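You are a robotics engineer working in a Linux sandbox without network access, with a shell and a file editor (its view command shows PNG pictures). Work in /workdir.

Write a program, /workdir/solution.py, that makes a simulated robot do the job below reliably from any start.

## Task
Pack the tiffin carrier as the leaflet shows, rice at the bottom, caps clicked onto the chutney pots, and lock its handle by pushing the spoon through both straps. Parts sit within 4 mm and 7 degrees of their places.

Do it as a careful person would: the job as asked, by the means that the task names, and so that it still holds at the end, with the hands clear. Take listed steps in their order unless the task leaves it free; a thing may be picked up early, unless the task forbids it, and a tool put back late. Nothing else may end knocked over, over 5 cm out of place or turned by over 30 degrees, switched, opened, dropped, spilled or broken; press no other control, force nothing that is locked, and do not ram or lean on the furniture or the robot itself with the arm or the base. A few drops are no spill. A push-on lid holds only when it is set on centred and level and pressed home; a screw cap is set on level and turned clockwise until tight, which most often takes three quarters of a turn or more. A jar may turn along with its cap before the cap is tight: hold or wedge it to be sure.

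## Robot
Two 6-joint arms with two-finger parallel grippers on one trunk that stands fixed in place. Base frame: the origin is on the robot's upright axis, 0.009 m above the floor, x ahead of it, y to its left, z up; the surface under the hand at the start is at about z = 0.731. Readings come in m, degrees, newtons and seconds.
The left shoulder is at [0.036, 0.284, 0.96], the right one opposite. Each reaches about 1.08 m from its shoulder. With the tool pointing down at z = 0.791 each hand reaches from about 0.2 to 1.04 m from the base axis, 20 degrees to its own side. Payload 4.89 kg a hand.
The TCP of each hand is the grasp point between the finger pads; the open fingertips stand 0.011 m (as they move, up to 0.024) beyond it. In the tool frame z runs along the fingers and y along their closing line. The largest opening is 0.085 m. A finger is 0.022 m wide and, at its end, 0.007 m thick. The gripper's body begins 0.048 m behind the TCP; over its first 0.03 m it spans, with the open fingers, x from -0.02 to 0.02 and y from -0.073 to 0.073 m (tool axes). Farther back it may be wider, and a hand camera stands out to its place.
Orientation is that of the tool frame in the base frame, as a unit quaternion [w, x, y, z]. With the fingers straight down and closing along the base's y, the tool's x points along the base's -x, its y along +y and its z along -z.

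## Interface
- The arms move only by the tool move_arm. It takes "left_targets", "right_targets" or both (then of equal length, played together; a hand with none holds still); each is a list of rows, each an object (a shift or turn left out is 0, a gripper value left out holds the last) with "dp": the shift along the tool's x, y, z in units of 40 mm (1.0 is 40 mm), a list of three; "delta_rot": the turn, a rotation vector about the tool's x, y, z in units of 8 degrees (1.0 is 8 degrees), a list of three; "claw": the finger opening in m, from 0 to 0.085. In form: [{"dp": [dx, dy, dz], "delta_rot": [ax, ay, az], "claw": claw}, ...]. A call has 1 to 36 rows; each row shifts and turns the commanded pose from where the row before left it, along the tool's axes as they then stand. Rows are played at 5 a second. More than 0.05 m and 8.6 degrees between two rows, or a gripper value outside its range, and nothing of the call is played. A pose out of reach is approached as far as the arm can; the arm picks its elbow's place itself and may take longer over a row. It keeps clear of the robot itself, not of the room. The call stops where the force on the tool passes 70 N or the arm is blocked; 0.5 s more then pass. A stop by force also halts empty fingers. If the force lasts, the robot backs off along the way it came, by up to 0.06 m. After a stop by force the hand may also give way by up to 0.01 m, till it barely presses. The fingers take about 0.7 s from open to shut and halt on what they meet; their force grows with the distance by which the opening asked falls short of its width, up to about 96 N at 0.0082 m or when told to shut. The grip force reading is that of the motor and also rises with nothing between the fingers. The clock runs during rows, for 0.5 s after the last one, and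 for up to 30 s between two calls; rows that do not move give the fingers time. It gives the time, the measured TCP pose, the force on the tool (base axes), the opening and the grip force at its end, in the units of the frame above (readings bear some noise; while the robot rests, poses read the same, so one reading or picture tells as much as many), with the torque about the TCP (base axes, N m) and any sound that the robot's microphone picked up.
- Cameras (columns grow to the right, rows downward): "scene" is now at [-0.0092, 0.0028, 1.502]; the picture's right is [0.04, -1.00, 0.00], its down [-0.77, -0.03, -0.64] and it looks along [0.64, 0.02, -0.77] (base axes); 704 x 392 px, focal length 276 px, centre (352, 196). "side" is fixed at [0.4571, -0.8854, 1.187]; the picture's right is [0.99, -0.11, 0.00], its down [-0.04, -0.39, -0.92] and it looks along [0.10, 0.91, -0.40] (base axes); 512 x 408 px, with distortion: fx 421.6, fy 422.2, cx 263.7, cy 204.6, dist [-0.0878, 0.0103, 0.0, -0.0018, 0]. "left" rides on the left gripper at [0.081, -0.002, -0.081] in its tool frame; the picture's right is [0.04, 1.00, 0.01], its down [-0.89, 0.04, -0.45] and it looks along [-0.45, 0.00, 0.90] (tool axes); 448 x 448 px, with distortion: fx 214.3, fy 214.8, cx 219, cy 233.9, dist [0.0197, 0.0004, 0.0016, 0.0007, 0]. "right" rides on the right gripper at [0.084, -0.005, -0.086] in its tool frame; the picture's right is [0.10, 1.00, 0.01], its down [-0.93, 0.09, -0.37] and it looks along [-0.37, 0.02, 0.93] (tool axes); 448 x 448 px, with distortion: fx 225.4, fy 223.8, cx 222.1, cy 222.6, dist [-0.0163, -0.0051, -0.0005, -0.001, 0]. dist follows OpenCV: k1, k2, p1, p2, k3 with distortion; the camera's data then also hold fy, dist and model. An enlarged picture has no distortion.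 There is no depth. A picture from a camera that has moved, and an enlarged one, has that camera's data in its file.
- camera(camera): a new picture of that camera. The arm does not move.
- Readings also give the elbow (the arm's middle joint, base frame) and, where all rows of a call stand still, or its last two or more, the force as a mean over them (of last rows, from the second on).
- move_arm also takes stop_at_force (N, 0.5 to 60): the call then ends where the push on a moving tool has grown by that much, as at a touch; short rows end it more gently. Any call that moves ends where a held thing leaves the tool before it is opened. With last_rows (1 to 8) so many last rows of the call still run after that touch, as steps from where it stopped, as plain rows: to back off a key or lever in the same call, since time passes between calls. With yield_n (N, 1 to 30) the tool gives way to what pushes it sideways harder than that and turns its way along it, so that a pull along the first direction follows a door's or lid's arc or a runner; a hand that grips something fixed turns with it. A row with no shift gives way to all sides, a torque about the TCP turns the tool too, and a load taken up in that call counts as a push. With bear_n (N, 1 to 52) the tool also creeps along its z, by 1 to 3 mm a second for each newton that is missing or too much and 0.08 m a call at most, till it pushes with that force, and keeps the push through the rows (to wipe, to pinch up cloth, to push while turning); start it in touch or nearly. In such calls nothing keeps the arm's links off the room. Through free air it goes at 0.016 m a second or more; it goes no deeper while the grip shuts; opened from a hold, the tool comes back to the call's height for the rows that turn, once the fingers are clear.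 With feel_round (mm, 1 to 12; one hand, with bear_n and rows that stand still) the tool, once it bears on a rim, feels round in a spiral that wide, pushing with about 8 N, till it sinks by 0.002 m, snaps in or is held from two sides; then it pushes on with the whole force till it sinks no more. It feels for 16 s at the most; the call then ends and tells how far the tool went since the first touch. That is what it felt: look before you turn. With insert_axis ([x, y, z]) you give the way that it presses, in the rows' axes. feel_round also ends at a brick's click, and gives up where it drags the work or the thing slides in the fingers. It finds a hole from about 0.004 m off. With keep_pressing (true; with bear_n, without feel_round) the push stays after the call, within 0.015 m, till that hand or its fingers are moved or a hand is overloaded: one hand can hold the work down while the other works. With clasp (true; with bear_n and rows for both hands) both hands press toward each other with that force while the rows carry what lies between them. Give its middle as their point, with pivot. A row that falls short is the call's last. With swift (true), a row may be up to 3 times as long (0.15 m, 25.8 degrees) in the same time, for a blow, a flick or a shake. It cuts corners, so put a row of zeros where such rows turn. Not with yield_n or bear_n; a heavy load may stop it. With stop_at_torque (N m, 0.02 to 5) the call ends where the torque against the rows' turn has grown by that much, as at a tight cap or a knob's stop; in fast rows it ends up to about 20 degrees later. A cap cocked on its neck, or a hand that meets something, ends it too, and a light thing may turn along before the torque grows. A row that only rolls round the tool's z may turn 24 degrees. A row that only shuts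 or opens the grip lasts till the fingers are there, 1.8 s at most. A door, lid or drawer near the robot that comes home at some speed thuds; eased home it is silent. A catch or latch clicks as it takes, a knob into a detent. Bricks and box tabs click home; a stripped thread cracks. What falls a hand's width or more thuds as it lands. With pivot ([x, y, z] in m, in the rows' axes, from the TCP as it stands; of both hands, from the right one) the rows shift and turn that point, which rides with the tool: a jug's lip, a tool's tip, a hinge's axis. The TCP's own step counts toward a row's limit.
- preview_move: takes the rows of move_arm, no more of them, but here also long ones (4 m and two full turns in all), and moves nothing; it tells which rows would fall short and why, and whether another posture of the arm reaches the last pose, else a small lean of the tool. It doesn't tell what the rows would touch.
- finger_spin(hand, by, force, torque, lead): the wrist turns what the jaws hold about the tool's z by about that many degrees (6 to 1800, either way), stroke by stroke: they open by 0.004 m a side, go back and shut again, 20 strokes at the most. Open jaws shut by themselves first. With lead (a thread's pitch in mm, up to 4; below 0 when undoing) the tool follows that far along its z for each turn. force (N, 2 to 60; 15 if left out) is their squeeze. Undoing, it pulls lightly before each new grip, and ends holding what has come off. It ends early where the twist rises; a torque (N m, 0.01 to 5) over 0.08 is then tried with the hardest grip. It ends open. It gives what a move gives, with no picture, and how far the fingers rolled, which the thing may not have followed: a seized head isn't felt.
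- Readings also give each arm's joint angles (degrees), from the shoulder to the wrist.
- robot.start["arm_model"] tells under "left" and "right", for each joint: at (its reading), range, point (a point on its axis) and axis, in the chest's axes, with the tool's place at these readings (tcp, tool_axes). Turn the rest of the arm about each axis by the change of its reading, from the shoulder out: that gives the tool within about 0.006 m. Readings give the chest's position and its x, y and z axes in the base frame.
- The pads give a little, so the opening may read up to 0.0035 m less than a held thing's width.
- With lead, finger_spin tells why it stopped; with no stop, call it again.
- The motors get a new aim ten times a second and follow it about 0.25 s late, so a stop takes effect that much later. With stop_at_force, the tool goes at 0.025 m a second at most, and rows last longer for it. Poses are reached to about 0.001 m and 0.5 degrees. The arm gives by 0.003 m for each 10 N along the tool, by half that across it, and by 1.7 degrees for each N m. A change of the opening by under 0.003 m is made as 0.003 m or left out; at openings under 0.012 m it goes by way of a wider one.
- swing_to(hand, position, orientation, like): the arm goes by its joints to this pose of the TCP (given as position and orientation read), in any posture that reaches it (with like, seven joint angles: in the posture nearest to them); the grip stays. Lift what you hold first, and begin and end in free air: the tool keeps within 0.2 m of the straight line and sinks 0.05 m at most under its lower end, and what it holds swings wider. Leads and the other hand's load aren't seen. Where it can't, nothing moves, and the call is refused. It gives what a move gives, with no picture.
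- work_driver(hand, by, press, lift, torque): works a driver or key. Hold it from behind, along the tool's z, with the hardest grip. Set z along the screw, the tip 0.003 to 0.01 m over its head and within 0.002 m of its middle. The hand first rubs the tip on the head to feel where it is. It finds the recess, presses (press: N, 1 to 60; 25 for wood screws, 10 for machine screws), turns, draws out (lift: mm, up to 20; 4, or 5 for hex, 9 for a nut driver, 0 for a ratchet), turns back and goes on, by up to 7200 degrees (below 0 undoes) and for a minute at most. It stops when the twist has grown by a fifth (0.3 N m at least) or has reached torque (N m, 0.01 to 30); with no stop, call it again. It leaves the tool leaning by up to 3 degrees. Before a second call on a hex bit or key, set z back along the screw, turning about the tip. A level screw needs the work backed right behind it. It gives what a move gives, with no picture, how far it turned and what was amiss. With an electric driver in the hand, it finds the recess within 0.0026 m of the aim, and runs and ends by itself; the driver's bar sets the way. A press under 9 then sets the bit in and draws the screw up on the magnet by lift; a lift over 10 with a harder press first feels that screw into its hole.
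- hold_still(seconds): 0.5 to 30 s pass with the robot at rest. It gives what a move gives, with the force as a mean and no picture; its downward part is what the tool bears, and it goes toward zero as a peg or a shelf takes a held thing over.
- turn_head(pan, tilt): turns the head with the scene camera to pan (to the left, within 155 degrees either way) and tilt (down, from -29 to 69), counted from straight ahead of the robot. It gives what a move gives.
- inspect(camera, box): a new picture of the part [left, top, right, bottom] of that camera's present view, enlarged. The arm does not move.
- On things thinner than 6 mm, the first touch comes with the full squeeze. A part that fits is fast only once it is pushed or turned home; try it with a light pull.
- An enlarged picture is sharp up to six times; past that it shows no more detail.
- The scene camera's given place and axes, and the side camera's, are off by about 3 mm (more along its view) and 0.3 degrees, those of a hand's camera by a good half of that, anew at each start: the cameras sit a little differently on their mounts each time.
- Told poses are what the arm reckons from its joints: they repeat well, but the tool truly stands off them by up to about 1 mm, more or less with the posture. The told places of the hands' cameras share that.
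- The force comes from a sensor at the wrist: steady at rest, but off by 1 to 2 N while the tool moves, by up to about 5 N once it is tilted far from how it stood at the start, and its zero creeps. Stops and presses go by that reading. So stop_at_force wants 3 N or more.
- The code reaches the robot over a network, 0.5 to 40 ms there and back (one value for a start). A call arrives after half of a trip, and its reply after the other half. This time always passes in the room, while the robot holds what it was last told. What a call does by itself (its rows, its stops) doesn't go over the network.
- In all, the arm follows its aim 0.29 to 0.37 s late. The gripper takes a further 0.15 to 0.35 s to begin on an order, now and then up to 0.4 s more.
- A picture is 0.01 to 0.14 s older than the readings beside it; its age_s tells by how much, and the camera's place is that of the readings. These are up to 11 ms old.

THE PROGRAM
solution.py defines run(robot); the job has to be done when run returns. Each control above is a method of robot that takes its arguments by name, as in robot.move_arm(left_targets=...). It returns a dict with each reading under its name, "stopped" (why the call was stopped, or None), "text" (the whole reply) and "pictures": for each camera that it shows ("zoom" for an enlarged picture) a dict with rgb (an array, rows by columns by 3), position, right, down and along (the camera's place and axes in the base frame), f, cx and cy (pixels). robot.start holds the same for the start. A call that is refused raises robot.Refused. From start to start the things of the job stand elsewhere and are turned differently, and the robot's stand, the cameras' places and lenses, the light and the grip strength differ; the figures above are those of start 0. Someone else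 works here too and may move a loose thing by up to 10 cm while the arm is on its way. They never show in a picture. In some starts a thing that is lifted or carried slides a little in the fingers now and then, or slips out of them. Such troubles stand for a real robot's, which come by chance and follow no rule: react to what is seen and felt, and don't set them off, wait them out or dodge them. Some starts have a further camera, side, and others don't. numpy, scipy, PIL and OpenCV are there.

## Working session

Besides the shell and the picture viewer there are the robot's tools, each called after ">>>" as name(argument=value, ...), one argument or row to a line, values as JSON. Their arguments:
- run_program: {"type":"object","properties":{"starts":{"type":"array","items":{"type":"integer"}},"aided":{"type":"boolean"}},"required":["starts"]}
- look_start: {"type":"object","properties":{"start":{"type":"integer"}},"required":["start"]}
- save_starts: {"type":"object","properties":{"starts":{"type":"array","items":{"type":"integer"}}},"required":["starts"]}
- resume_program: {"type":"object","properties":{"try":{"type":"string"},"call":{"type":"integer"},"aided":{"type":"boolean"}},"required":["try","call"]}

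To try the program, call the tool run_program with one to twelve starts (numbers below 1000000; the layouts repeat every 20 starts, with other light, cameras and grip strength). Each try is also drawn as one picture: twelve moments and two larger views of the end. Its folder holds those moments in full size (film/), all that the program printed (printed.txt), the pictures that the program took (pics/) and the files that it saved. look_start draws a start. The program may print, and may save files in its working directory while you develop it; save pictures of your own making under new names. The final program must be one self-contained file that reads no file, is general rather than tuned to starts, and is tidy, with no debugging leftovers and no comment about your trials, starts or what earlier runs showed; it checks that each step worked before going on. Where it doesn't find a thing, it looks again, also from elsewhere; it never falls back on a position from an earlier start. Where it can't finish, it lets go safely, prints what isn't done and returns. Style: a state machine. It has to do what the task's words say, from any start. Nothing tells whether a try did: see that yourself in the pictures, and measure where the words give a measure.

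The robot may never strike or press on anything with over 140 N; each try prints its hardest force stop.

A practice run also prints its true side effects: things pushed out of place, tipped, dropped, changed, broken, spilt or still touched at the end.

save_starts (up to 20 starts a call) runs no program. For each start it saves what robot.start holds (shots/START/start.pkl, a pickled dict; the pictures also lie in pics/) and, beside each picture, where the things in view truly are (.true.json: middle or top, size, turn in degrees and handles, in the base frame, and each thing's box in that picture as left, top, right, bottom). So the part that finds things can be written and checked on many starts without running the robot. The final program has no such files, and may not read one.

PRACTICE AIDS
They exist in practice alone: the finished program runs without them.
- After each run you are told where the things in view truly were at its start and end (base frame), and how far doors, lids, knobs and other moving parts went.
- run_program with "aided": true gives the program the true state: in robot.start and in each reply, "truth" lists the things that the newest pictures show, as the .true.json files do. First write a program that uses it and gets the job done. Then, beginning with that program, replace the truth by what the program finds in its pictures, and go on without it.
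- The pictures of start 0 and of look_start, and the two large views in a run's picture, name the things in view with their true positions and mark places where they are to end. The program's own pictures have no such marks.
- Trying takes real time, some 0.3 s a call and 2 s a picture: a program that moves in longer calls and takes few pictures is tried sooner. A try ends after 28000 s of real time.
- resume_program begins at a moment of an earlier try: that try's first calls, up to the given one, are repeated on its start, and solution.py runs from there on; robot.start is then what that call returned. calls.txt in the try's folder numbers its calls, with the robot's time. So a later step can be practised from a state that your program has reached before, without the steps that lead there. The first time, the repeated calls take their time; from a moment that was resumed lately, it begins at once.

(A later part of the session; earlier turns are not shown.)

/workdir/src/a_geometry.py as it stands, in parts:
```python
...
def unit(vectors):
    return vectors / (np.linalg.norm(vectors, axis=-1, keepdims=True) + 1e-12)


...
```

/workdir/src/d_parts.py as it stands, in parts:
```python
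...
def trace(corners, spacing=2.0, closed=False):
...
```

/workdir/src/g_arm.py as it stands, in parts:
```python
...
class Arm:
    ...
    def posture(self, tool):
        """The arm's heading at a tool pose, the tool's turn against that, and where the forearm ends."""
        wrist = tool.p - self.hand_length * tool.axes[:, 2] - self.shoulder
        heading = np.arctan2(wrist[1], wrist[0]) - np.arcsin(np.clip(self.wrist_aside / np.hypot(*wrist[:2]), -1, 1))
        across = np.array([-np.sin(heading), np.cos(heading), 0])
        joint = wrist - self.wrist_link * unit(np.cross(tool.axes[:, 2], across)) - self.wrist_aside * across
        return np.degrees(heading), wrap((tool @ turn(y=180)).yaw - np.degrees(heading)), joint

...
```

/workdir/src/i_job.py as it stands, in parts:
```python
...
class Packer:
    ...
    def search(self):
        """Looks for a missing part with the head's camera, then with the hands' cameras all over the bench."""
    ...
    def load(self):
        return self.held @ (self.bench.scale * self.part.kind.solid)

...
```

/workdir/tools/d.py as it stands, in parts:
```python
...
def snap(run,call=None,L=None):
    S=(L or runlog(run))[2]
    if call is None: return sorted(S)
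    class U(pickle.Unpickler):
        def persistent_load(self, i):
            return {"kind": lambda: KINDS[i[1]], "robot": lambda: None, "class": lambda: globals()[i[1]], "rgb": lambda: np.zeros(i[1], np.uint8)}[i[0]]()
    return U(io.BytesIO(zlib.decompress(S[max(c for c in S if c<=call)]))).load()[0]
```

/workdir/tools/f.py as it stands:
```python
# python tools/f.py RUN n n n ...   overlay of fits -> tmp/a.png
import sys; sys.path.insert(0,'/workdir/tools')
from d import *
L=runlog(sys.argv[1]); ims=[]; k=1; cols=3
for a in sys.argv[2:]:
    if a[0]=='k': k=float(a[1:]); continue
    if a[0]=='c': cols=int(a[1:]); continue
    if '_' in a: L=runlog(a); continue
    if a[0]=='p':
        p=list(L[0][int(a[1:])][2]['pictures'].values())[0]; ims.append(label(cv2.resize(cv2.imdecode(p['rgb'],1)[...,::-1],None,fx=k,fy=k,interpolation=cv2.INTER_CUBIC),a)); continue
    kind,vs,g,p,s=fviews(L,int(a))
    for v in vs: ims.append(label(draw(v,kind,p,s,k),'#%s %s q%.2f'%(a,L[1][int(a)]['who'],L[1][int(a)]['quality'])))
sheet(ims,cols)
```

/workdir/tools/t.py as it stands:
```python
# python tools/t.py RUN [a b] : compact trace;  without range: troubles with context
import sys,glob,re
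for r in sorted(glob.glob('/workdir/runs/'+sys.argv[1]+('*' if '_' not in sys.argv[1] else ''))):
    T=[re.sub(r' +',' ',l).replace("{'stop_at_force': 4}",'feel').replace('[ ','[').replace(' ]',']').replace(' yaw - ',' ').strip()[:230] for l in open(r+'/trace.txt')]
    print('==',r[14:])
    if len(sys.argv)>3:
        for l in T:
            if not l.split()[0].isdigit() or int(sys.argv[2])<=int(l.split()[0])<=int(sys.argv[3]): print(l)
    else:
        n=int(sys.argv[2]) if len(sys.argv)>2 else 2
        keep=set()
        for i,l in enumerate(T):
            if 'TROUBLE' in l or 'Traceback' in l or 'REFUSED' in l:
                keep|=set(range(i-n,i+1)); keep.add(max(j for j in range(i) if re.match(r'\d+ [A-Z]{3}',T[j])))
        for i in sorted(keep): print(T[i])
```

>>> run_program(
  starts=[0,1,2,5,6,7,8,9],
  aided=true,
)

```text
start 0: the program ran to its end; ended at 1164 s after 643 calls; force stops 0; side effects: none; picture: runs/027_start0/film.png
truly, at the start (base frame, m): lemon rice tin middle [0.543, 0.198, 0.765], turned 90.0 degrees; quartered tiffin tin middle [0.547, -0.185, 0.765], turned 28.0 degrees; green lined tiffin tin middle [0.72, 0.209, 0.765], turned 128.0 degrees; small idli middle [0.508, -0.338, 0.753], turned -135.0 degrees; small idli middle [0.495, 0.426, 0.742], turned -145.0 degrees; small idli middle [0.628, 0.367, 0.753], turned -174.0 degrees; small idli middle [0.798, 0.386, 0.742], turned 47.0 degrees; chutney pot middle [0.68, 0.393, 0.756], turned 78.0 degrees; laddu middle [0.62, 0.148, 0.758], turned 24.0 degrees; chutney pot middle [0.681, -0.281, 0.756], turned -163.0 degrees; laddu middle [0.646, -0.071, 0.758], turned -7.0 degrees; tiffin lid middle [0.711, -0.173, 0.751], turned -32.0 degrees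; tiffin carrier handle middle [0.578, 0.012, 0.77], turned -68.0 degrees; long locking spoon middle [0.511, 0.021, 0.755], turned -88.0 degrees; blue pot cap middle [0.616, -0.292, 0.748], turned 21.0 degrees; blue pot cap middle [0.802, -0.325, 0.744], turned -16.0 degrees
truly, at the end (base frame, m): lemon rice tin middle [0.696, 0.032, 0.769], turned 93.0 degrees; quartered tiffin tin middle [0.697, 0.032, 0.812], turned 93.0 degrees; green lined tiffin tin middle [0.697, 0.033, 0.855], turned 93.0 degrees; small idli middle [0.671, 0.059, 0.804], turned -177.0 degrees; small idli middle [0.72, 0.06, 0.804], turned -175.0 degrees; small idli middle [0.723, 0.009, 0.804], turned -95.0 degrees; small idli middle [0.673, 0.004, 0.804], turned -85.0 degrees; chutney pot middle [0.665, 0.031, 0.849], turned 141.0 degrees; laddu middle [0.699, -0.005, 0.852], turned -2.0 degrees; chutney pot middle [0.728, 0.035, 0.849], turned 139.0 degrees; laddu middle [0.695, 0.072, 0.852], turned -19.0 degrees; tiffin lid middle [0.697, 0.034, 0.883], turned -14.0 degrees; tiffin carrier handle middle [0.697, 0.032, 0.92], turned 93.0 degrees; long locking spoon middle [0.698, 0.014, 0.898], turned -87.0 degrees; blue pot cap middle [0.728, 0.035, 0.862], turned 9.0 degrees; blue pot cap middle [0.665, 0.031, 0.862], turned 14.0 degrees
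idli 2: it doesn't sit right
The tiffin carrier is packed and locked.
real 1053 s, cpu 60 s, calls 644

start 1: the program ran to its end; ended at 1172 s after 636 calls; force stops 0; side effects: none; picture: runs/027_start1/film.png
truly, at the start (base frame, m): lemon rice tin middle [0.649, 0.208, 0.783], turned -71.0 degrees; quartered tiffin tin middle [0.457, 0.22, 0.783], turned -168.0 degrees; green lined tiffin tin middle [0.485, -0.179, 0.783], turned 122.0 degrees; small idli middle [0.61, -0.339, 0.77], turned -23.0 degrees; small idli middle [0.507, 0.431, 0.758], turned -25.0 degrees; small idli middle [0.424, 0.428, 0.758], turned 84.0 degrees; small idli middle [0.656, 0.356, 0.77], turned -153.0 degrees; chutney pot middle [0.426, -0.288, 0.773], turned 44.0 degrees; laddu middle [0.459, 0.322, 0.775], turned 148.0 degrees; chutney pot middle [0.406, 0.328, 0.773], turned -51.0 degrees; laddu middle [0.55, -0.11, 0.775], turned 137.0 degrees; tiffin lid middle [0.648, -0.151, 0.768], turned -67.0 degrees; tiffin carrier handle middle [0.503, 0.027, 0.787], turned 101.0 degrees; long locking spoon middle [0.434, 0.004, 0.772], turned -87.0 degrees; blue pot cap middle [0.526, -0.343, 0.764], turned 69.0 degrees; blue pot cap middle [0.761, -0.3, 0.759], turned 166.0 degrees
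truly, at the end (base frame, m): lemon rice tin middle [0.627, 0.016, 0.787], turned -87.0 degrees; quartered tiffin tin middle [0.626, 0.014, 0.831], turned -88.0 degrees; green lined tiffin tin middle [0.625, 0.015, 0.876], turned 92.0 degrees; small idli middle [0.596, 0.041, 0.823], turned -35.0 degrees; small idli middle [0.652, -0.012, 0.823], turned 20.0 degrees; small idli middle [0.652, 0.044, 0.823], turned 42.0 degrees; small idli middle [0.598, -0.014, 0.823], turned -154.0 degrees; chutney pot middle [0.591, 0.014, 0.87], turned -177.0 degrees; laddu middle [0.623, 0.055, 0.873], turned 151.0 degrees; chutney pot middle [0.657, 0.016, 0.87], turned -18.0 degrees; laddu middle [0.626, -0.028, 0.873], turned -133.0 degrees; tiffin lid middle [0.625, 0.016, 0.906], turned -50.0 degrees; tiffin carrier handle middle [0.626, 0.016, 0.944], turned 92.0 degrees; long locking spoon middle [0.627, -0.004, 0.921], turned -88.0 degrees; blue pot cap middle [0.657, 0.016, 0.884], turned 103.0 degrees; blue pot cap middle [0.591, 0.014, 0.884], turned 165.0 degrees
idli 3: it doesn't sit right
pot 1: it has moved
pot 2: it isn't where it was last seen
The tiffin carrier is packed and locked.
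real 1001 s, cpu 61 s, calls 637

start 2: the program ran to its end; ended at 1137 s after 658 calls; force stops 0; side effects: none; picture: runs/027_start2/film.png
truly, at the start (base frame, m): lemon rice tin middle [0.495, 0.153, 0.768], turned 82.0 degrees; quartered tiffin tin middle [0.475, -0.233, 0.768], turned 64.0 degrees; green lined tiffin tin middle [0.668, 0.16, 0.768], turned 144.0 degrees; small idli middle [0.442, 0.345, 0.756], turned -31.0 degrees; small idli middle [0.527, 0.361, 0.75], turned -15.0 degrees; small idli middle [0.635, 0.369, 0.745], turned -146.0 degrees; small idli middle [0.727, 0.318, 0.756], turned 69.0 degrees; chutney pot middle [0.439, -0.348, 0.759], turned 17.0 degrees; laddu middle [0.58, 0.091, 0.761], turned 0.0 degrees; chutney pot middle [0.579, -0.336, 0.759], turned -58.0 degrees; laddu middle [0.573, -0.129, 0.761], turned -75.0 degrees; tiffin lid middle [0.642, -0.212, 0.754], turned -21.0 degrees; tiffin carrier handle middle [0.517, -0.04, 0.772], turned 105.0 degrees; long locking spoon middle [0.45, -0.019, 0.758], turned -93.0 degrees; blue pot cap middle [0.52, -0.345, 0.751], turned 137.0 degrees; blue pot cap middle [0.774, -0.371, 0.739], turned -42.0 degrees
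truly, at the end (base frame, m): lemon rice tin middle [0.633, -0.031, 0.772], turned 86.0 degrees; quartered tiffin tin middle [0.633, -0.03, 0.815], turned 86.0 degrees; green lined tiffin tin middle [0.633, -0.031, 0.858], turned 86.0 degrees; small idli middle [0.655, -0.056, 0.806], turned 10.0 degrees; small idli middle [0.604, -0.054, 0.806], turned 161.0 degrees; small idli middle [0.66, -0.007, 0.806], turned 178.0 degrees; small idli middle [0.608, -0.002, 0.806], turned 139.0 degrees; chutney pot middle [0.666, -0.034, 0.852], turned 0.0 degrees; laddu middle [0.631, -0.068, 0.854], turned -20.0 degrees; chutney pot middle [0.602, -0.029, 0.852], turned -17.0 degrees; laddu middle [0.635, 0.009, 0.854], turned 99.0 degrees; tiffin lid middle [0.633, -0.031, 0.886], turned -25.0 degrees; tiffin carrier handle middle [0.631, -0.03, 0.922], turned 86.0 degrees; long locking spoon middle [0.45, -0.019, 0.758], turned -93.0 degrees; blue pot cap middle [0.602, -0.029, 0.865], turned 103.0 degrees; blue pot cap middle [0.666, -0.034, 0.865], turned -15.0 degrees
rice tin: the left arm was stopped on its way
quartered tin: the right arm did not get where it was sent
cap 1: it doesn't sit right
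spoon: the right arm did not get where it was sent
spoon: the right arm did not get where it was sent
spoon: the right arm did not get where it was sent
spoon: the right arm did not get where it was sent
spoon: the right arm did not get where it was sent
spoon: the right arm did not get where it was sent
spoon: the right arm did not get where it was sent
spoon: the right arm did not get where it was sent
Not done: spoon
real 999 s, cpu 63 s, calls 659

start 5: the program ran to its end; ended at 1206 s after 792 calls; force stops 0; side effects: none; picture: runs/027_start5/film.png
truly, at the start (base frame, m): lemon rice tin middle [0.478, -0.23, 0.771], turned -167.0 degrees; quartered tiffin tin middle [0.69, 0.156, 0.771], turned -160.0 degrees; green lined tiffin tin middle [0.521, 0.187, 0.771], turned 151.0 degrees; small idli middle [0.46, 0.279, 0.758], turned -97.0 degrees; small idli middle [0.581, 0.383, 0.747], turned -89.0 degrees; small idli middle [0.65, 0.372, 0.747], turned 112.0 degrees; small idli middle [0.803, 0.289, 0.75], turned -110.0 degrees; chutney pot middle [0.434, -0.382, 0.761], turned 151.0 degrees; laddu middle [0.582, 0.078, 0.763], turned -25.0 degrees; chutney pot middle [0.593, -0.386, 0.761], turned 23.0 degrees; laddu middle [0.554, -0.15, 0.763], turned -151.0 degrees; tiffin lid middle [0.639, -0.237, 0.756], turned -1.0 degrees; tiffin carrier handle middle [0.509, -0.052, 0.775], turned 80.0 degrees; long locking spoon middle [0.464, -0.021, 0.761], turned -96.0 degrees; blue pot cap middle [0.5, -0.341, 0.753], turned -93.0 degrees; blue pot cap middle [0.766, -0.412, 0.741], turned -167.0 degrees
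truly, at the end (base frame, m): lemon rice tin middle [0.653, -0.038, 0.775], turned -95.0 degrees; quartered tiffin tin middle [0.653, -0.037, 0.819], turned -95.0 degrees; green lined tiffin tin middle [0.652, -0.035, 0.863], turned 85.0 degrees; small idli middle [0.675, -0.066, 0.81], turned 67.0 degrees; small idli middle [0.683, -0.013, 0.81], turned -141.0 degrees; small idli middle [0.628, -0.006, 0.81], turned 151.0 degrees; small idli middle [0.623, -0.062, 0.81], turned -70.0 degrees; chutney pot middle [0.518, 0.151, 0.761], turned 146.0 degrees; laddu middle [0.582, 0.079, 0.763], turned -25.0 degrees; chutney pot middle [0.621, -0.032, 0.857], turned 93.0 degrees; laddu middle [0.554, -0.15, 0.763], turned -151.0 degrees; tiffin lid middle [0.639, -0.237, 0.756], turned -1.0 degrees; tiffin carrier handle middle [0.509, -0.052, 0.775], turned 80.0 degrees; long locking spoon middle [0.464, -0.02, 0.761], turned -96.0 degrees; blue pot cap middle [0.5, -0.341, 0.753], turned -93.0 degrees; blue pot cap middle [0.518, 0.151, 0.774], turned -172.0 degrees
idli 1: it doesn't sit right
cap 1: it doesn't sit right
cap 1: the right arm did not get where it was sent
cap 1: the pot isn't to be seen in its place
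cap 1: it doesn't go into its place
cap 1: it doesn't go into its place
cap 1: it doesn't go into its place
cap 1: it doesn't go into its place
cap 1: it doesn't go into its place
Not done: cap 1, cap 2, laddu 1, laddu 2, lid, handle, spoon
real 1270 s, cpu 51 s, calls 793

start 6: the program ran to its end; ended at 1180 s after 631 calls; force stops 0; side effects: none; picture: runs/027_start6/film.png
truly, at the start (base frame, m): lemon rice tin middle [0.552, -0.161, 0.781], turned 86.0 degrees; quartered tiffin tin middle [0.733, 0.249, 0.781], turned -160.0 degrees; green lined tiffin tin middle [0.558, 0.243, 0.781], turned -35.0 degrees; small idli middle [0.63, 0.431, 0.759], turned 143.0 degrees; small idli middle [0.483, 0.35, 0.768], turned -149.0 degrees; small idli middle [0.787, 0.368, 0.768], turned -2.0 degrees; small idli middle [0.771, 0.43, 0.759], turned 106.0 degrees; chutney pot middle [0.516, -0.282, 0.771], turned 149.0 degrees; laddu middle [0.659, 0.115, 0.773], turned -91.0 degrees; chutney pot middle [0.695, -0.337, 0.771], turned 130.0 degrees; laddu middle [0.621, -0.072, 0.773], turned -172.0 degrees; tiffin lid middle [0.711, -0.177, 0.766], turned 114.0 degrees; tiffin carrier handle middle [0.591, 0.045, 0.785], turned 90.0 degrees; long locking spoon middle [0.516, 0.028, 0.77], turned -88.0 degrees; blue pot cap middle [0.589, -0.282, 0.763], turned 75.0 degrees; blue pot cap middle [0.896, -0.221, 0.751], turned 75.0 degrees
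truly, at the end (base frame, m): lemon rice tin middle [0.711, 0.028, 0.785], turned 90.0 degrees; quartered tiffin tin middle [0.71, 0.027, 0.829], turned -89.0 degrees; green lined tiffin tin middle [0.712, 0.028, 0.873], turned -90.0 degrees; small idli middle [0.685, 0.0, 0.82], turned -80.0 degrees; small idli middle [0.735, 0.003, 0.82], turned 16.0 degrees; small idli middle [0.738, 0.055, 0.82], turned -35.0 degrees; small idli middle [0.683, 0.054, 0.82], turned 149.0 degrees; chutney pot middle [0.744, 0.029, 0.867], turned 119.0 degrees; laddu middle [0.712, -0.012, 0.87], turned -119.0 degrees; chutney pot middle [0.68, 0.028, 0.867], turned -169.0 degrees; laddu middle [0.711, 0.068, 0.87], turned -155.0 degrees; tiffin lid middle [0.712, 0.029, 0.902], turned 129.0 degrees; tiffin carrier handle middle [0.711, 0.028, 0.94], turned 90.0 degrees; long locking spoon middle [0.711, 0.007, 0.917], turned -90.0 degrees; blue pot cap middle [0.68, 0.028, 0.88], turned 77.0 degrees; blue pot cap middle [0.744, 0.029, 0.88], turned 61.0 degrees
quartered tin: it has moved
quartered tin: it isn't where it was last seen
cap 1: it doesn't sit right
The tiffin carrier is packed and locked.
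real 999 s, cpu 64 s, calls 632

start 7: the program ran to its end; ended at 1226 s after 667 calls; force stops 0; side effects: none; picture: runs/027_start7/film.png
truly, at the start (base frame, m): lemon rice tin middle [0.668, 0.177, 0.772], turned 48.0 degrees; quartered tiffin tin middle [0.538, -0.248, 0.772], turned -88.0 degrees; green lined tiffin tin middle [0.5, 0.172, 0.772], turned 95.0 degrees; small idli middle [0.742, 0.369, 0.758], turned 52.0 degrees; small idli middle [0.607, 0.345, 0.758], turned -39.0 degrees; small idli middle [0.45, 0.336, 0.758], turned -90.0 degrees; small idli middle [0.496, -0.352, 0.758], turned 84.0 degrees; chutney pot middle [0.579, 0.293, 0.761], turned 8.0 degrees; laddu middle [0.584, 0.076, 0.764], turned -22.0 degrees; chutney pot middle [0.708, -0.352, 0.761], turned 81.0 degrees; laddu middle [0.61, -0.113, 0.764], turned 94.0 degrees; tiffin lid middle [0.721, -0.229, 0.756], turned -24.0 degrees; tiffin carrier handle middle [0.534, -0.027, 0.776], turned 109.0 degrees; long locking spoon middle [0.487, -0.035, 0.761], turned -82.0 degrees; blue pot cap middle [0.556, -0.379, 0.753], turned 20.0 degrees; blue pot cap middle [0.876, -0.273, 0.741], turned 13.0 degrees
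truly, at the end (base frame, m): lemon rice tin middle [0.68, -0.026, 0.776], turned 91.0 degrees; quartered tiffin tin middle [0.68, -0.026, 0.822], turned -89.0 degrees; green lined tiffin tin middle [0.681, -0.025, 0.867], turned 91.0 degrees; small idli middle [0.708, 0.003, 0.813], turned 8.0 degrees; small idli middle [0.65, -0.054, 0.813], turned -36.0 degrees; small idli middle [0.706, -0.052, 0.813], turned -7.0 degrees; small idli middle [0.65, 0.001, 0.813], turned 51.0 degrees; chutney pot middle [0.647, -0.027, 0.861], turned 84.0 degrees; laddu middle [0.682, -0.067, 0.864], turned -36.0 degrees; chutney pot middle [0.715, -0.025, 0.861], turned 126.0 degrees; laddu middle [0.68, 0.016, 0.864], turned 152.0 degrees; tiffin lid middle [0.682, -0.024, 0.898], turned -7.0 degrees; tiffin carrier handle middle [0.68, -0.025, 0.937], turned 92.0 degrees; long locking spoon middle [0.68, -0.046, 0.913], turned -89.0 degrees; blue pot cap middle [0.647, -0.027, 0.875], turned 21.0 degrees; blue pot cap middle [0.715, -0.025, 0.875], turned 119.0 degrees
green tin: it has moved
green tin: it isn't where it was last seen
cap 1: it doesn't sit right
The tiffin carrier is packed and locked.
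real 1100 s, cpu 64 s, calls 668

start 8: the program ran to its end; ended at 1200 s after 675 calls; force stops 0; side effects: none; picture: runs/027_start8/film.png
truly, at the start (base frame, m): lemon rice tin middle [0.457, -0.111, 0.78], turned 111.0 degrees; quartered tiffin tin middle [0.419, 0.287, 0.78], turned -82.0 degrees; green lined tiffin tin middle [0.621, 0.332, 0.78], turned 129.0 degrees; small idli middle [0.437, 0.509, 0.756], turned -81.0 degrees; small idli middle [0.5, 0.474, 0.767], turned -115.0 degrees; small idli middle [0.616, 0.509, 0.76], turned -34.0 degrees; small idli middle [0.436, -0.269, 0.767], turned -30.0 degrees; chutney pot middle [0.422, 0.41, 0.77], turned 77.0 degrees; laddu middle [0.554, 0.204, 0.772], turned -47.0 degrees; chutney pot middle [0.625, -0.204, 0.77], turned -133.0 degrees; laddu middle [0.552, 0.009, 0.772], turned -86.0 degrees; tiffin lid middle [0.621, -0.068, 0.765], turned -53.0 degrees; tiffin carrier handle middle [0.471, 0.087, 0.784], turned -83.0 degrees; long locking spoon middle [0.418, 0.096, 0.77], turned -86.0 degrees; blue pot cap middle [0.505, -0.22, 0.762], turned -160.0 degrees; blue pot cap middle [0.69, -0.317, 0.751], turned -21.0 degrees
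truly, at the end (base frame, m): lemon rice tin middle [0.607, 0.114, 0.784], turned 93.0 degrees; quartered tiffin tin middle [0.607, 0.114, 0.827], turned -87.0 degrees; green lined tiffin tin middle [0.607, 0.114, 0.871], turned 93.0 degrees; small idli middle [0.578, 0.14, 0.819], turned -30.0 degrees; small idli middle [0.634, 0.092, 0.819], turned -86.0 degrees; small idli middle [0.582, 0.085, 0.819], turned 99.0 degrees; small idli middle [0.632, 0.142, 0.819], turned -164.0 degrees; chutney pot middle [0.574, 0.111, 0.865], turned 125.0 degrees; laddu middle [0.608, 0.075, 0.867], turned -44.0 degrees; chutney pot middle [0.638, 0.115, 0.865], turned -70.0 degrees; laddu middle [0.604, 0.155, 0.867], turned 83.0 degrees; tiffin lid middle [0.606, 0.113, 0.9], turned -34.0 degrees; tiffin carrier handle middle [0.606, 0.113, 0.936], turned -86.0 degrees; long locking spoon middle [0.607, 0.096, 0.914], turned -86.0 degrees; blue pot cap middle [0.574, 0.111, 0.878], turned -172.0 degrees; blue pot cap middle [0.638, 0.115, 0.878], turned 27.0 degrees
pot 2: it has moved
pot 2: it isn't where it was last seen
laddu 2: the hand can't get it to its place
laddu 2: the hand can't get it to its place
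laddu 2: the hand can't get it to its place
laddu 2: it was set aside for a better grip
The tiffin carrier is packed and locked.
real 1065 s, cpu 66 s, calls 676

start 9: the program ran to its end; ended at 1520 s after 900 calls; force stops 0; side effects: tf handle on the floor; picture: runs/027_start9/film.png
truly, at the start (base frame, m): lemon rice tin middle [0.668, 0.2, 0.776], turned -122.0 degrees; quartered tiffin tin middle [0.61, -0.234, 0.776], turned 163.0 degrees; green lined tiffin tin middle [0.831, 0.16, 0.776], turned -172.0 degrees; small idli middle [0.639, 0.365, 0.762], turned 137.0 degrees; small idli middle [0.798, 0.281, 0.762], turned 35.0 degrees; small idli middle [0.751, 0.346, 0.762], turned 59.0 degrees; small idli middle [0.578, -0.34, 0.762], turned -49.0 degrees; chutney pot middle [0.88, 0.331, 0.765], turned 35.0 degrees; laddu middle [0.716, 0.071, 0.768], turned -99.0 degrees; chutney pot middle [0.731, -0.396, 0.765], turned -110.0 degrees; laddu middle [0.707, -0.125, 0.768], turned -119.0 degrees; tiffin lid middle [0.802, -0.258, 0.76], turned 147.0 degrees; tiffin carrier handle middle [0.668, 0.032, 0.78], turned -75.0 degrees; long locking spoon middle [0.601, -0.023, 0.765], turned -94.0 degrees; blue pot cap middle [0.643, -0.39, 0.757], turned 178.0 degrees; blue pot cap middle [0.926, -0.359, 0.745], turned 169.0 degrees
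truly, at the end (base frame, m): lemon rice tin middle [0.804, -0.037, 0.78], turned -95.0 degrees; quartered tiffin tin middle [0.803, -0.037, 0.826], turned 85.0 degrees; green lined tiffin tin middle [0.804, -0.037, 0.871], turned -95.0 degrees; small idli middle [0.83, -0.065, 0.817], turned 120.0 degrees; small idli middle [0.778, -0.006, 0.817], turned -79.0 degrees; small idli middle [0.836, -0.013, 0.817], turned 10.0 degrees; small idli middle [0.774, -0.062, 0.817], turned 4.0 degrees; chutney pot middle [0.838, -0.038, 0.865], turned 136.0 degrees; laddu middle [0.801, -0.076, 0.868], turned 149.0 degrees; chutney pot middle [0.771, -0.034, 0.865], turned 172.0 degrees; laddu middle [0.807, 0.005, 0.868], turned -125.0 degrees; tiffin lid middle [0.804, -0.037, 0.902], turned 158.0 degrees; tiffin carrier handle middle [0.459, -0.107, 0.012], turned 50.0 degrees; long locking spoon middle [0.561, -0.023, 0.751], turned -70.0 degrees; blue pot cap middle [0.771, -0.034, 0.879], turned -172.0 degrees; blue pot cap middle [0.838, -0.038, 0.879], turned 149.0 degrees
idli 1: it doesn't sit right
pot 1: the right arm did not get where it was sent
cap 1: the right arm did not get where it was sent
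handle: it doesn't go into its place
handle: it isn't to be seen in its place
handle: it isn't where it was last seen
handle: it is nowhere to be seen
handle: it is nowhere to be seen
handle: it is nowhere to be seen
handle: it is nowhere to be seen
handle: it is nowhere to be seen
Not done: handle, spoon
real 1353 s, cpu 94 s, calls 901
```

```bash
cd /workdir; python tools/t.py 027_start2 2 | head -24 | cut -c1-260; python tools/t.py 027_start5 2 | head -14 | cut -c1-220
```

```text
== 027_start2
60 TAKE rice tin left
66 l claw 0.0 [434.3 162.1 804.4] F [2.5, -1.1, 0.9] w 3.5 g 87.7
67 l {'stop_at_force': 9} [433.9 161.8 849.5] F [0.0, -0.4, -0.8] w 0.0 g 68.3 stopped in row 11 (left hand): the held thing left the tool; the commanded pose is now the measured one
67 !! TROUBLE the left arm was stopped on its way
110 TAKE quartered tin right
118 #19 measure_load quartered tin q 0.72 [474.9 -232.5 788.7] d [-0.9 0.6 -1.] yaw 64.0 tilt 0.8 | err [0.2 -0.6 -2.3] yaw 0.0 tilt* 0
119 r [419.9 -205.7 936.4] F [0.3, 0.1, -0.3] w 0.0 g 72.9 stopped in row 5 (right hand): the held thing left the tool; the commanded pose is now the measured one
119 !! TROUBLE the right arm did not get where it was sent
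415 CHECK cap 1
419 #111 remeasure straps q 0.88 [631.7 -30.9 744.9] d [-0. 0.1 -0.1] yaw 86.0 tilt 0.0
419 #112 check cap q 0.91 [665.6 -34.5 862.2] d [0.4 -0.7 4.6] yaw 86.0 tilt 0.0 | err [-0.4 -0.5 1.7] tilt* 0
419 !! TROUBLE it doesn't sit right
633 LOOK spoon right
636 r [462.4 104.4 995.5] F [0.8, 0.1, 0.2] w 26.5 g 0.2 ['right hand out of reach, approached as far as the arm can: row 4 (row 4: the arm would meet the other arm; sho']
636 !! TROUBLE the right arm did not get where it was sent
636 LOOK spoon right
639 r [465. 105.4 994.6] F [0.4, 0.1, 0.2] w 26.5 g 0.0 ['right hand out of reach, approached as far as the arm can: row 4 (row 4: the arm would meet the other arm; sho']
639 !! TROUBLE the right arm did not get where it was sent
639 LOOK spoon right
642 r [464. 105.4 994.5] F [0.5, 0.6, 0.4] w 26.5 g 0.1 ['right hand out of reach, approached as far as the arm can: row 4 (row 4: the arm would meet the other arm; sho']
642 !! TROUBLE the right arm did not get where it was sent
642 LOOK spoon right
645 r [463.4 103.9 994.7] F [0.6, 0.4, 0.3] w 26.5 g 0.0 ['right hand out of reach, approached as far as the arm can: row 4 (row 4: the arm would meet the other arm; sho']
== 027_start5
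152 CHECK idli 1
156 #29 remeasure straps q 0.77 [652.5 -37.8 746.5] d [1. -1.1 0.1] yaw 84.3 tilt 0.0
156 #30 check idli q 0.63 [673.5 -61.3 802.1] d [-2.6 5. 1.8] yaw -53.8 tilt 28.7 | err [-1.1 0.4 1.8] tilt* 0
156 !! TROUBLE it doesn't sit right
389 CHECK cap 1
393 #101 remeasure straps q 0.77 [652. -37.7 746.3] d [-0. 0.3 0.1] yaw 84.8 tilt 0.0
393 #102 check cap q 0.87 [685.9 -42.1 868.] d [0.4 -0.2 4.3] yaw 85.2 tilt 0.0 | err [-0.1 -1.1 1.5] tilt* 0
393 !! TROUBLE it doesn't sit right
397 PRESS cap 1
402 r {'bear_n': 35} [687.1 -41.5 899.5] F [-3.5, -0.3, 34.3] w 9.1 g 7.7 ['heard: snap']
403 r [685.6 -42.3 900.4] F [-0.6, 0.3, 2.4] w 11.9 g 0.0 stopped in row 3 (right hand): the held thing left the tool; the commanded pose is now the measured one
403 !! TROUBLE the right arm did not get where it was sent
419 AIM cap 1
```

```bash
cd /workdir && python tools/t.py 027_start9 2 | head -22 | cut -c1-220;  python tools/t.py '027_start[0167]' 1 | grep -B1 "sit right" | cut -c1-200
```

```text
== 027_start9
156 CHECK idli 1
160 #27 remeasure straps q 0.80 [803.8 -39.4 752.] d [0.9 0. -0.1] yaw 84.4 tilt 0.0
160 #28 check idli q 0.54 [825.8 -65.9 806.5] d [-2.1 4.2 0.] yaw -50.6 tilt 0.0 | err [-1.2 4.1 1.] tilt* 1
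160 !! TROUBLE it doesn't sit right
309 TAKE pot 1 right
318 #75 measure_load pot q 0.88 [731.4 -396. 796.] d [0.4 -0.1 0.1] yaw 0.0 tilt 0.1 | err [-0.6 -1. 0.5] tilt* 0
319 r [730.5 -396.5 989.7] F [0.8, 0.0, 0.0] w 42.0 g 0.1 stopped in row 8 (right hand): the held thing left the tool; the commanded pose is now the measured one ['heard: thud']
319 !! TROUBLE the right arm did not get where it was sent
425 PRESS cap 1
431 r {'bear_n': 52} [837.7 -44.7 906.7] F [-3.3, -3.9, 49.3] w 12.7 g 5.8 ['heard: snap']
433 r [836.5 -44.1 924.4] F [1.1, -0.2, 0.2] w 12.5 g 0.1 stopped in row 3 (right hand): the held thing left the tool; the commanded pose is now the measured one
433 !! TROUBLE the right arm did not get where it was sent
612 PLACE handle
678 l feel [805.5 -23.5 975.2] F [2.8, -0.6, 2.0] w 18.0 g 24.0 TOUCH
679 l feel [805.5 -23.4 975.1] F [2.9, -0.7, 2.7] w 18.0 g 23.9 TOUCH
680 !! TROUBLE it doesn't go into its place
702 CHECK handle
703 l [757.9 43.1 1066.9] F [1.2, 0.0, -1.0] w 28.5 g 0.0 ['heard: thud, thud']
706 #171 check handle q 0.29 [807.1 -40.8 910.3] d [2.7 -2.1 -0.] yaw 84.3 tilt 0.0 | err [348.1 66.2 927.8] yaw 34.3 tilt* 92
706 !! TROUBLE it isn't to be seen in its place
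706 LOOK handle left
191 #40 check idli q 0.47 [717.2 55.4 792.7] d [-3.9 -4. -0.] yaw 47.5 tilt 0.0 | err [-0.8 -3.6 -0.8] tilt* 0
191 !! TROUBLE it doesn't sit right
--
226 #52 check idli q 0.44 [598.7 34.2 810.8] d [2.2 -4.5 0.] yaw 137.1 tilt 0.0 | err [2.7 -5.8 -1.2] tilt* 0
226 !! TROUBLE it doesn't sit right
--
403 #107 check cap q 0.87 [745.1 26.5 877.3] d [-0.3 0.4 4.2] yaw 90.8 tilt 0.0 | err [0.1 0.5 1.3] tilt* 0
403 !! TROUBLE it doesn't sit right
--
409 #106 check cap q 0.82 [714.4 -24.8 873.1] d [-0.2 0. 4.7] yaw 90.7 tilt 0.0 | err [0.4 -0.8 3.1] tilt* 0
409 !! TROUBLE it doesn't sit right
```

```bash
cd /workdir && python tools/t.py 027_start5 394 422 | cut -c1-190; python tools/t.py 027_start9 592 630 | cut -c1-170;  python tools/t.py 027_start9 680 702 | cut -c1-170
```

```text
== 027_start5
397 #103 look cap q 0.78 [685.9 -41.9 867.3] d [0. 0.2 3.6] yaw 85.2 tilt 0.0 | err [-0.1 -0.9 0.8] tilt* 0
397 PRESS cap 1
400 r {'stop_at_force': 3} [686.3 -41.9 901.6] F [-0.5, 0.6, 2.2] w 12.3 g 0.0 TOUCH
401 r {'bear_n': 20} [687.1 -41.6 900.8] F [-1.4, 0.0, 19.0] w 12.3 g 0.0
402 r {'bear_n': 35} [687.1 -41.5 899.5] F [-3.5, -0.3, 34.3] w 9.1 g 7.7 ['heard: snap']
403 r [685.6 -42.3 900.4] F [-0.6, 0.3, 2.4] w 11.9 g 0.0 stopped in row 3 (right hand): the held thing left the tool; the commanded pose is now the measured one
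403 !! TROUBLE the right arm did not get where it was sent
403 RECOVER cap 1
405 LOOK cap 1 right
409 #104 look cap q 0.77 [685.6 -38.1 866.4] d [-0.3 3.7 2.7] yaw 85.2 tilt 0.0 | err [-0.4 -1.1 1.9] tilt* 0
409 PLAN cap 1
409 cost 1.61 [685.6 -38.1 890.2] yaw -5 pitch -0.0 roll 0.0 way [0. 0. 45.] cpu 0.8
409 TAKE cap 1 right
412 #105 take cap q 0.93 [685.1 -38.2 864.8] d [-0.5 -0. -1.6] yaw 85.2 tilt 0.0 | err [-0.9 -1.2 0.3] tilt* 0
414 r feel [685.3 -38.2 888.8] F [0.0, 0.6, 1.2] w 60.5 g 0.1
415 r claw 51.3 [685.3 -38.2 888.7] F [-0.2, 0.6, 1.2] w 51.1 g 0.1
416 r claw 47.5 [685.3 -38.2 888.9] F [0.1, 0.7, 1.6] w 50.0 g 15.6
417 r {'stop_at_force': 5} [685.9 -38.3 934.9] F [-0.2, 0.5, 0.1] w 50.0 g 15.8
418 #106 measure_load cap q 0.97 [685.4 -38.7 910.7] d [-0.3 -0.4 -0.2] yaw 85.1 tilt 0.3 | err [-0.5 -0.7 0.2] tilt* 0
419 AIM cap 1
== 027_start9
596 #147 look spoon q 0.95 [602.1 -22.8 762.7] d [-0.6 1.1 -1.7] yaw -94.0 tilt 0.0 | err [1.1 0.2 0.7] yaw 0.0 tilt* 0
596 #148 look handle q 0.81 [669.2 33. 752.3] d [-0.2 0.2 -0.2] yaw 105.0 tilt 0.0 | err [1.2 1. 1.8] yaw -0.0 tilt* 0
596 PLAN handle
596 cost 0.31 [663.8 53.4 814.] yaw 105 pitch 45.0 roll 0.0 way [0. 0. 45.] cpu 0.1
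596 TAKE handle left
600 #149 take handle q 0.88 [669.7 33.6 752.6] d [0.5 0.6 0.3] yaw 105.0 tilt 0.0 | err [1.7 1.6 2.1] yaw -0.0 tilt* 0
602 l feel [664.6 53.8 814.3] F [2.5, 0.2, 1.2] w 28.0 g 0.0
603 l claw 19.2 [664.6 53.8 814.3] F [2.5, 0.1, 1.0] w 18.7 g 0.1
604 l claw 8.9 [664.6 53.8 814.2] F [2.5, 0.4, 1.1] w 18.0 g 23.8
605 l {'stop_at_force': 5} [663.5 53.7 859.2] F [2.7, -0.2, -0.7] w 18.0 g 23.8
606 #150 measure_load handle q 0.90 [669.3 33.7 797.6] d [0.5 0.1 -0.] yaw 104.8 tilt 0.2 | err [1.2 1.7 2.1] yaw -0.2 tilt* 1
607 AIM handle
611 #151 remeasure straps q 0.60 [805. -39.6 750.1] d [0.8 0.9 0.] yaw 84.8 tilt 0.0
612 #152 measure_load handle q 0.93 [862.7 4.8 963.4] d [-0.3 -0.1 -0.1] yaw 84.4 tilt 0.3 | err [1.8 1.8 1.9] yaw 0.4 tilt* 1
612 cost 0.12 [806.6 -18.8 970.6] yaw 85 pitch 44.7 roll 0.0 way [0. 0. 32.1] cpu 0.1
612 PLACE handle
616 #153 measure_load handle q 0.93 [804.7 -39.6 941.2] d [-0. 0. 0.1] yaw 85.0 tilt 0.2 | err [1.8 1.4 1.7] yaw 0.0 tilt* 1
618 l feel [807.1 -19.4 974.7] F [2.7, -0.3, 2.2] w 18.0 g 23.1 TOUCH
619 l feel [807. -19.2 974.6] F [2.5, 0.0, 2.0] w 18.0 g 23.8 TOUCH
621 #154 measure_load handle q 0.61 [805.5 -40.3 916.6] d [0.1 -0.2 1.1] yaw 85.1 tilt 1.0 | err [1.5 1.2 3.1] yaw 0.1 tilt* 0
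623 l feel [807.1 -19.1 974.8] F [2.9, -0.7, 2.5] w 18.0 g 23.5 TOUCH
624 l feel [807.1 -18.8 974.6] F [2.9, -0.3, 2.1] w 18.0 g 23.9 TOUCH
626 #155 measure_load handle q 0.66 [805. -40.3 917.4] d [-0.1 0.2 0.7] yaw 84.7 tilt 0.4 | err [2. 1.9 3.9] yaw 0.7 tilt* 1
628 l feel [806.6 -18.5 974.8] F [2.5, -1.1, 2.4] w 18.0 g 24.1 TOUCH
629 l feel [806.6 -18.2 974.6] F [2.6, -0.9, 1.8] w 18.0 g 23.8 TOUCH
== 027_start9
680 !! TROUBLE it doesn't go into its place
680 RECOVER handle
681 #166 measure_load handle q 0.40 [805. -40.6 920.4] d [0.1 -0.7 -0.4] yaw 84.0 tilt 0.0 | err [3. 4.2 6.4] yaw -1.0 tilt* 4
683 AIM handle
687 #167 remeasure straps q 0.59 [804.5 -38.8 750.1] d [-0.6 0.8 -0.] yaw 84.5 tilt 0.0
688 #168 measure_load handle q 0.34 [857.7 1. 960.7] d [-0.3 0.5 -0.7] yaw 84.8 tilt 0.0 | err [1.7 5.4 6.7] yaw -0.2 tilt* 4
688 cost 0.12 [804.7 -23.9 966.1] yaw 85 pitch 47.8 roll 1.2 way [0. 0. 32.1] cpu 0.1
688 PLACE handle
692 #169 measure_load handle q 0.62 [803.5 -40.7 940.] d [-0.4 -0.5 -1.2] yaw 84.5 tilt 0.0 | err [2.5 5.6 5.] yaw -0.5 tilt* 1
694 l feel [804.6 -24.9 981.7] F [3.0, 0.3, 3.2] w 18.0 g 23.1 TOUCH
695 l feel [804.4 -25.5 981.8] F [2.9, -0.4, 2.4] w 18.0 g 23.5 TOUCH
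697 #170 measure_load handle q 0.47 [804.5 -42. 916.8] d [0.4 -0.4 -9.8] yaw 84.7 tilt 0.0 | err [2.4 10.6 -0.9] yaw -0.3 tilt* 14
699 l feel [799.8 -34.8 993.3] F [2.3, -0.4, -0.2] w 18.0 g 24.0
700 l claw 27.9 [799.8 -34.8 993.3] F [2.6, -0.7, 1.2] w 28.5 g 0.0
702 l [804.2 -24.3 1017.4] F [2.8, -0.4, 1.4] w 28.5 g 0.0 ['heard: thud']
702 CHECK handle
```

```bash
cd /workdir && cat > tools/slips.py <<'E'
# python tools/slips.py RUNGLOB : losses of the load (time since closing, height, way) ; and landing shorts per kind
import sys,collections; sys.path.insert(0,'/workdir/tools')
from d import *
np.set_printoptions(precision=0)
for r in sorted(glob.glob('/workdir/runs/'+sys.argv[1]+'*')):
    try: L=pickle.load(open(r+'/log.pkl','rb')); L[1][0]['who']
    except Exception: continue
    takes={F['views'][0][0]:F['kind'] for F in L[1] if F['who']=='take'}; kind=None; t0=None
    for i,(n,kw,q) in enumerate(L[0]):
        kind=takes.get(i,kind)
        if n!='move_arm' or 'refused' in q: continue
        h='left' if 'left_targets' in kw else 'right'; row=kw[h+'_targets'][0]; p=1000*np.array(q[h+'_position'])
        if 'dp' not in row: t0,p0,b=q['time_s'],p,'bear_n' in kw
        elif 'left the tool' in str(q['stopped']) and not b: print(r[14:],i,kind,'%.1fs'%(q['time_s']-t0),p-p0,q['text'].partition('heard:')[2][:12].strip())
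E
python tools/slips.py 0; cat > tools/shorts.py <<'E'
import sys,collections,re; sys.path.insert(0,'/workdir/tools')
from d import *
np.set_printoptions(precision=1)
S=collections.defaultdict(list); C=collections.defaultdict(list)
num=lambda s:np.array([float(x) for x in s.split()])
for r in sorted(glob.glob('/workdir/runs/'+sys.argv[1]+'*')):
    st=None
    for l in open(r+'/trace.txt'):
        if m:=re.search(r'cost \S+ \[(.*?)\].*way \[(.*?)\]',l): g,w=num(m[1]),unit(num(m[2]))
        if m:=re.match(r' *\d+ ([A-Z]{3,}) ([a-z]+)',l): st,k,p=m[1],m[2],None
        if st=='PLACE' and (m:=re.search(r'stop_at_force.*?\[(.*?)\]',l)): p=(num(m[1])-g)@w; t='TOUCH' in l
        if st=='PLACE' and 'claw' in l and p is not None: S[k].append('%.1f%s'%(p,'' if t else 'n')); p=None
        if m:=re.search(r'check (\w+).* q (\S+) .* d \[(.*?)\].*tilt (\S+) ',l): C[m[1]].append((float(m[2]),np.hypot(*num(m[3])[:2]),num(m[3])[2]))
for k in S:
    c=np.array(C[k]); print(k,*S[k][:16],'| check q %.2f/%.2f xy %.1f/%.1f z %.1f/%.1f/%.1f'%(c[:,0].min(),np.median(c[:,0]),np.median(c[:,1]),c[:,1].max(),c[:,2].min(),np.median(c[:,2]),c[:,2].max()))
E
python tools/shorts.py 027
```

```text
019_start0 218 idli 1.6s [-0.  1. 44.] 
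019_start1 138 idli 6.5s [ 104. -217.  209.] thud
stoppe
019_start1 187 idli 3.9s [  1.   1. 196.] thud
stoppe
021_start4 199 idli 0.7s [ 0. -0.  3.] 
024_start2 169 idli 8.0s [ -14. -303.  204.] thud, thud
024_start9 109 rice tin 106.0s [ 127. -272.  217.] thud
stoppe
027_start2 67 rice tin 2.6s [-0. -0. 45.] 
027_start2 119 quartered tin 4.4s [  0.   0. 138.] 
027_start9 319 pot 4.7s [  0.   1. 203.] thud
stoppe
rice 1.2n 1.7 1.2 -0.1n 0.9 1.3 1.3n 1.1n | check q 0.66/0.74 xy 0.9/1.6 z -0.4/-0.2/-0.0
quartered 1.1n 1.5 2.0 0.7n 1.8n 0.6n 2.2 0.4n | check q 0.58/0.62 xy 1.0/2.1 z -0.2/-0.1/0.3
idli -0.2n 0.5n -0.3n -0.1n -0.2n -0.5n -0.4n 0.7n -0.5n 0.5n 0.1n 0.0n 0.6n 0.6n -0.1n -0.3n | check q 0.44/0.75 xy 1.8/5.6 z 0.0/0.0/1.8
green 1.7 1.7 2.1 1.9 1.9n 2.1 2.4 2.8 | check q 0.72/0.77 xy 1.0/1.3 z -0.2/0.0/0.1
pot 4.0 2.6 1.9 3.1 2.0 1.9 2.9 2.0n 2.2n 2.3 2.5 2.2 1.9n 2.1n 1.8 2.9 | check q 0.75/0.89 xy 1.0/1.5 z -0.1/0.0/0.1
cap 1.9n 2.0 2.2 2.7 3.9 2.9 2.7 2.1 2.6n 2.6 2.8 2.7 2.5 2.3 2.5 2.1n | check q 0.82/0.88 xy 0.5/1.5 z 1.8/2.7/4.7
laddu -0.1n -0.1n 0.1n 0.1n -0.1n -0.5n 0.5n -0.5n -0.3n -0.4n 0.4n 0.9n 0.2n -0.3n 0.5n | check q 0.51/0.77 xy 0.9/2.8 z 0.0/0.0/0.0
lid 2.8 2.2n 2.7 2.3 2.6 3.5 3.0 | check q 0.82/0.85 xy 0.7/1.5 z 1.3/1.6/2.4
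handle 2.4 3.0 2.4 3.3 1.8 2.2 27.2n | check q 0.29/0.66 xy 1.0/3.4 z -0.0/0.0/0.1
spoon 0.0n 0.2n 0.1n 0.5n -0.1n | check q 0.61/0.71 xy 2.0/2.3 z -0.1/0.0/0.1
```

```bash
cd /workdir && cat > tmp/h3.py <<'E'
import sys,collections; sys.path.insert(0,'/workdir/tools')
from d import *
np.set_printoptions(precision=2)
Q=collections.defaultdict(list)
for r in sorted(glob.glob('/workdir/runs/027_start[012678]')):
    for F in pickle.load(open(r+'/log.pkl','rb'))[1]:
        if F['who']=='measure_load': Q[F['kind']].append(F['quality'])
for k in Q: print(k,np.sort(Q[k])[:4],'%.2f'%np.median(Q[k]))
np.set_printoptions(precision=0)
P=snap('027_start2',636)
for a in P.arms:
    t=a.pose; print(a.name,a.shoulder,t.p,'wrist',t.p-a.hand_length*t.axes[:,2],'j4',a.shoulder+a.posture(t)[2],'cam',t@a.camera.mount.p,'head/twist',np.array(a.posture(t)[:2]),a.wrist_aside,a.wrist_link,a.hand_length)
E
python tmp/h3.py; python tools/f.py 027_start5 30 027_start9 28 027_start1 52 c3 k0.9
```

```text
rice tin [0.2  0.68 0.72 0.73] 0.80
quartered tin [0.31 0.66 0.67 0.68] 0.76
idli [0.78 0.79 0.81 0.82] 0.93
green tin [0.68 0.7  0.72 0.72] 0.81
pot [0.72 0.72 0.73 0.74] 0.98
cap [0.63 0.83 0.88 0.89] 0.97
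laddu [0.65 0.65 0.65 0.66] 0.85
lid [0.79 0.81 0.82 0.82] 0.87
handle [0.82 0.84 0.84 0.84] 0.89
spoon [0.72 0.79 0.8  0.84] 0.89
left [ 60. 420. 960.] [ 443.  313. 1185.] wrist [ 442.  314. 1427.] j4 [ 333.  440. 1426.] cam [ 360.  311. 1265.] head/twist [ 4. -4.] -134.01516 99.96659999999994 242.0591
right [  60. -420.  960.] [462. 104. 996.] wrist [ 468.  196. 1219.] j4 [ 498.   35. 1249.] cam [ 454.   65. 1099.] head/twist [46. 40.] 133.9484 99.95147999999998 242.05559
```

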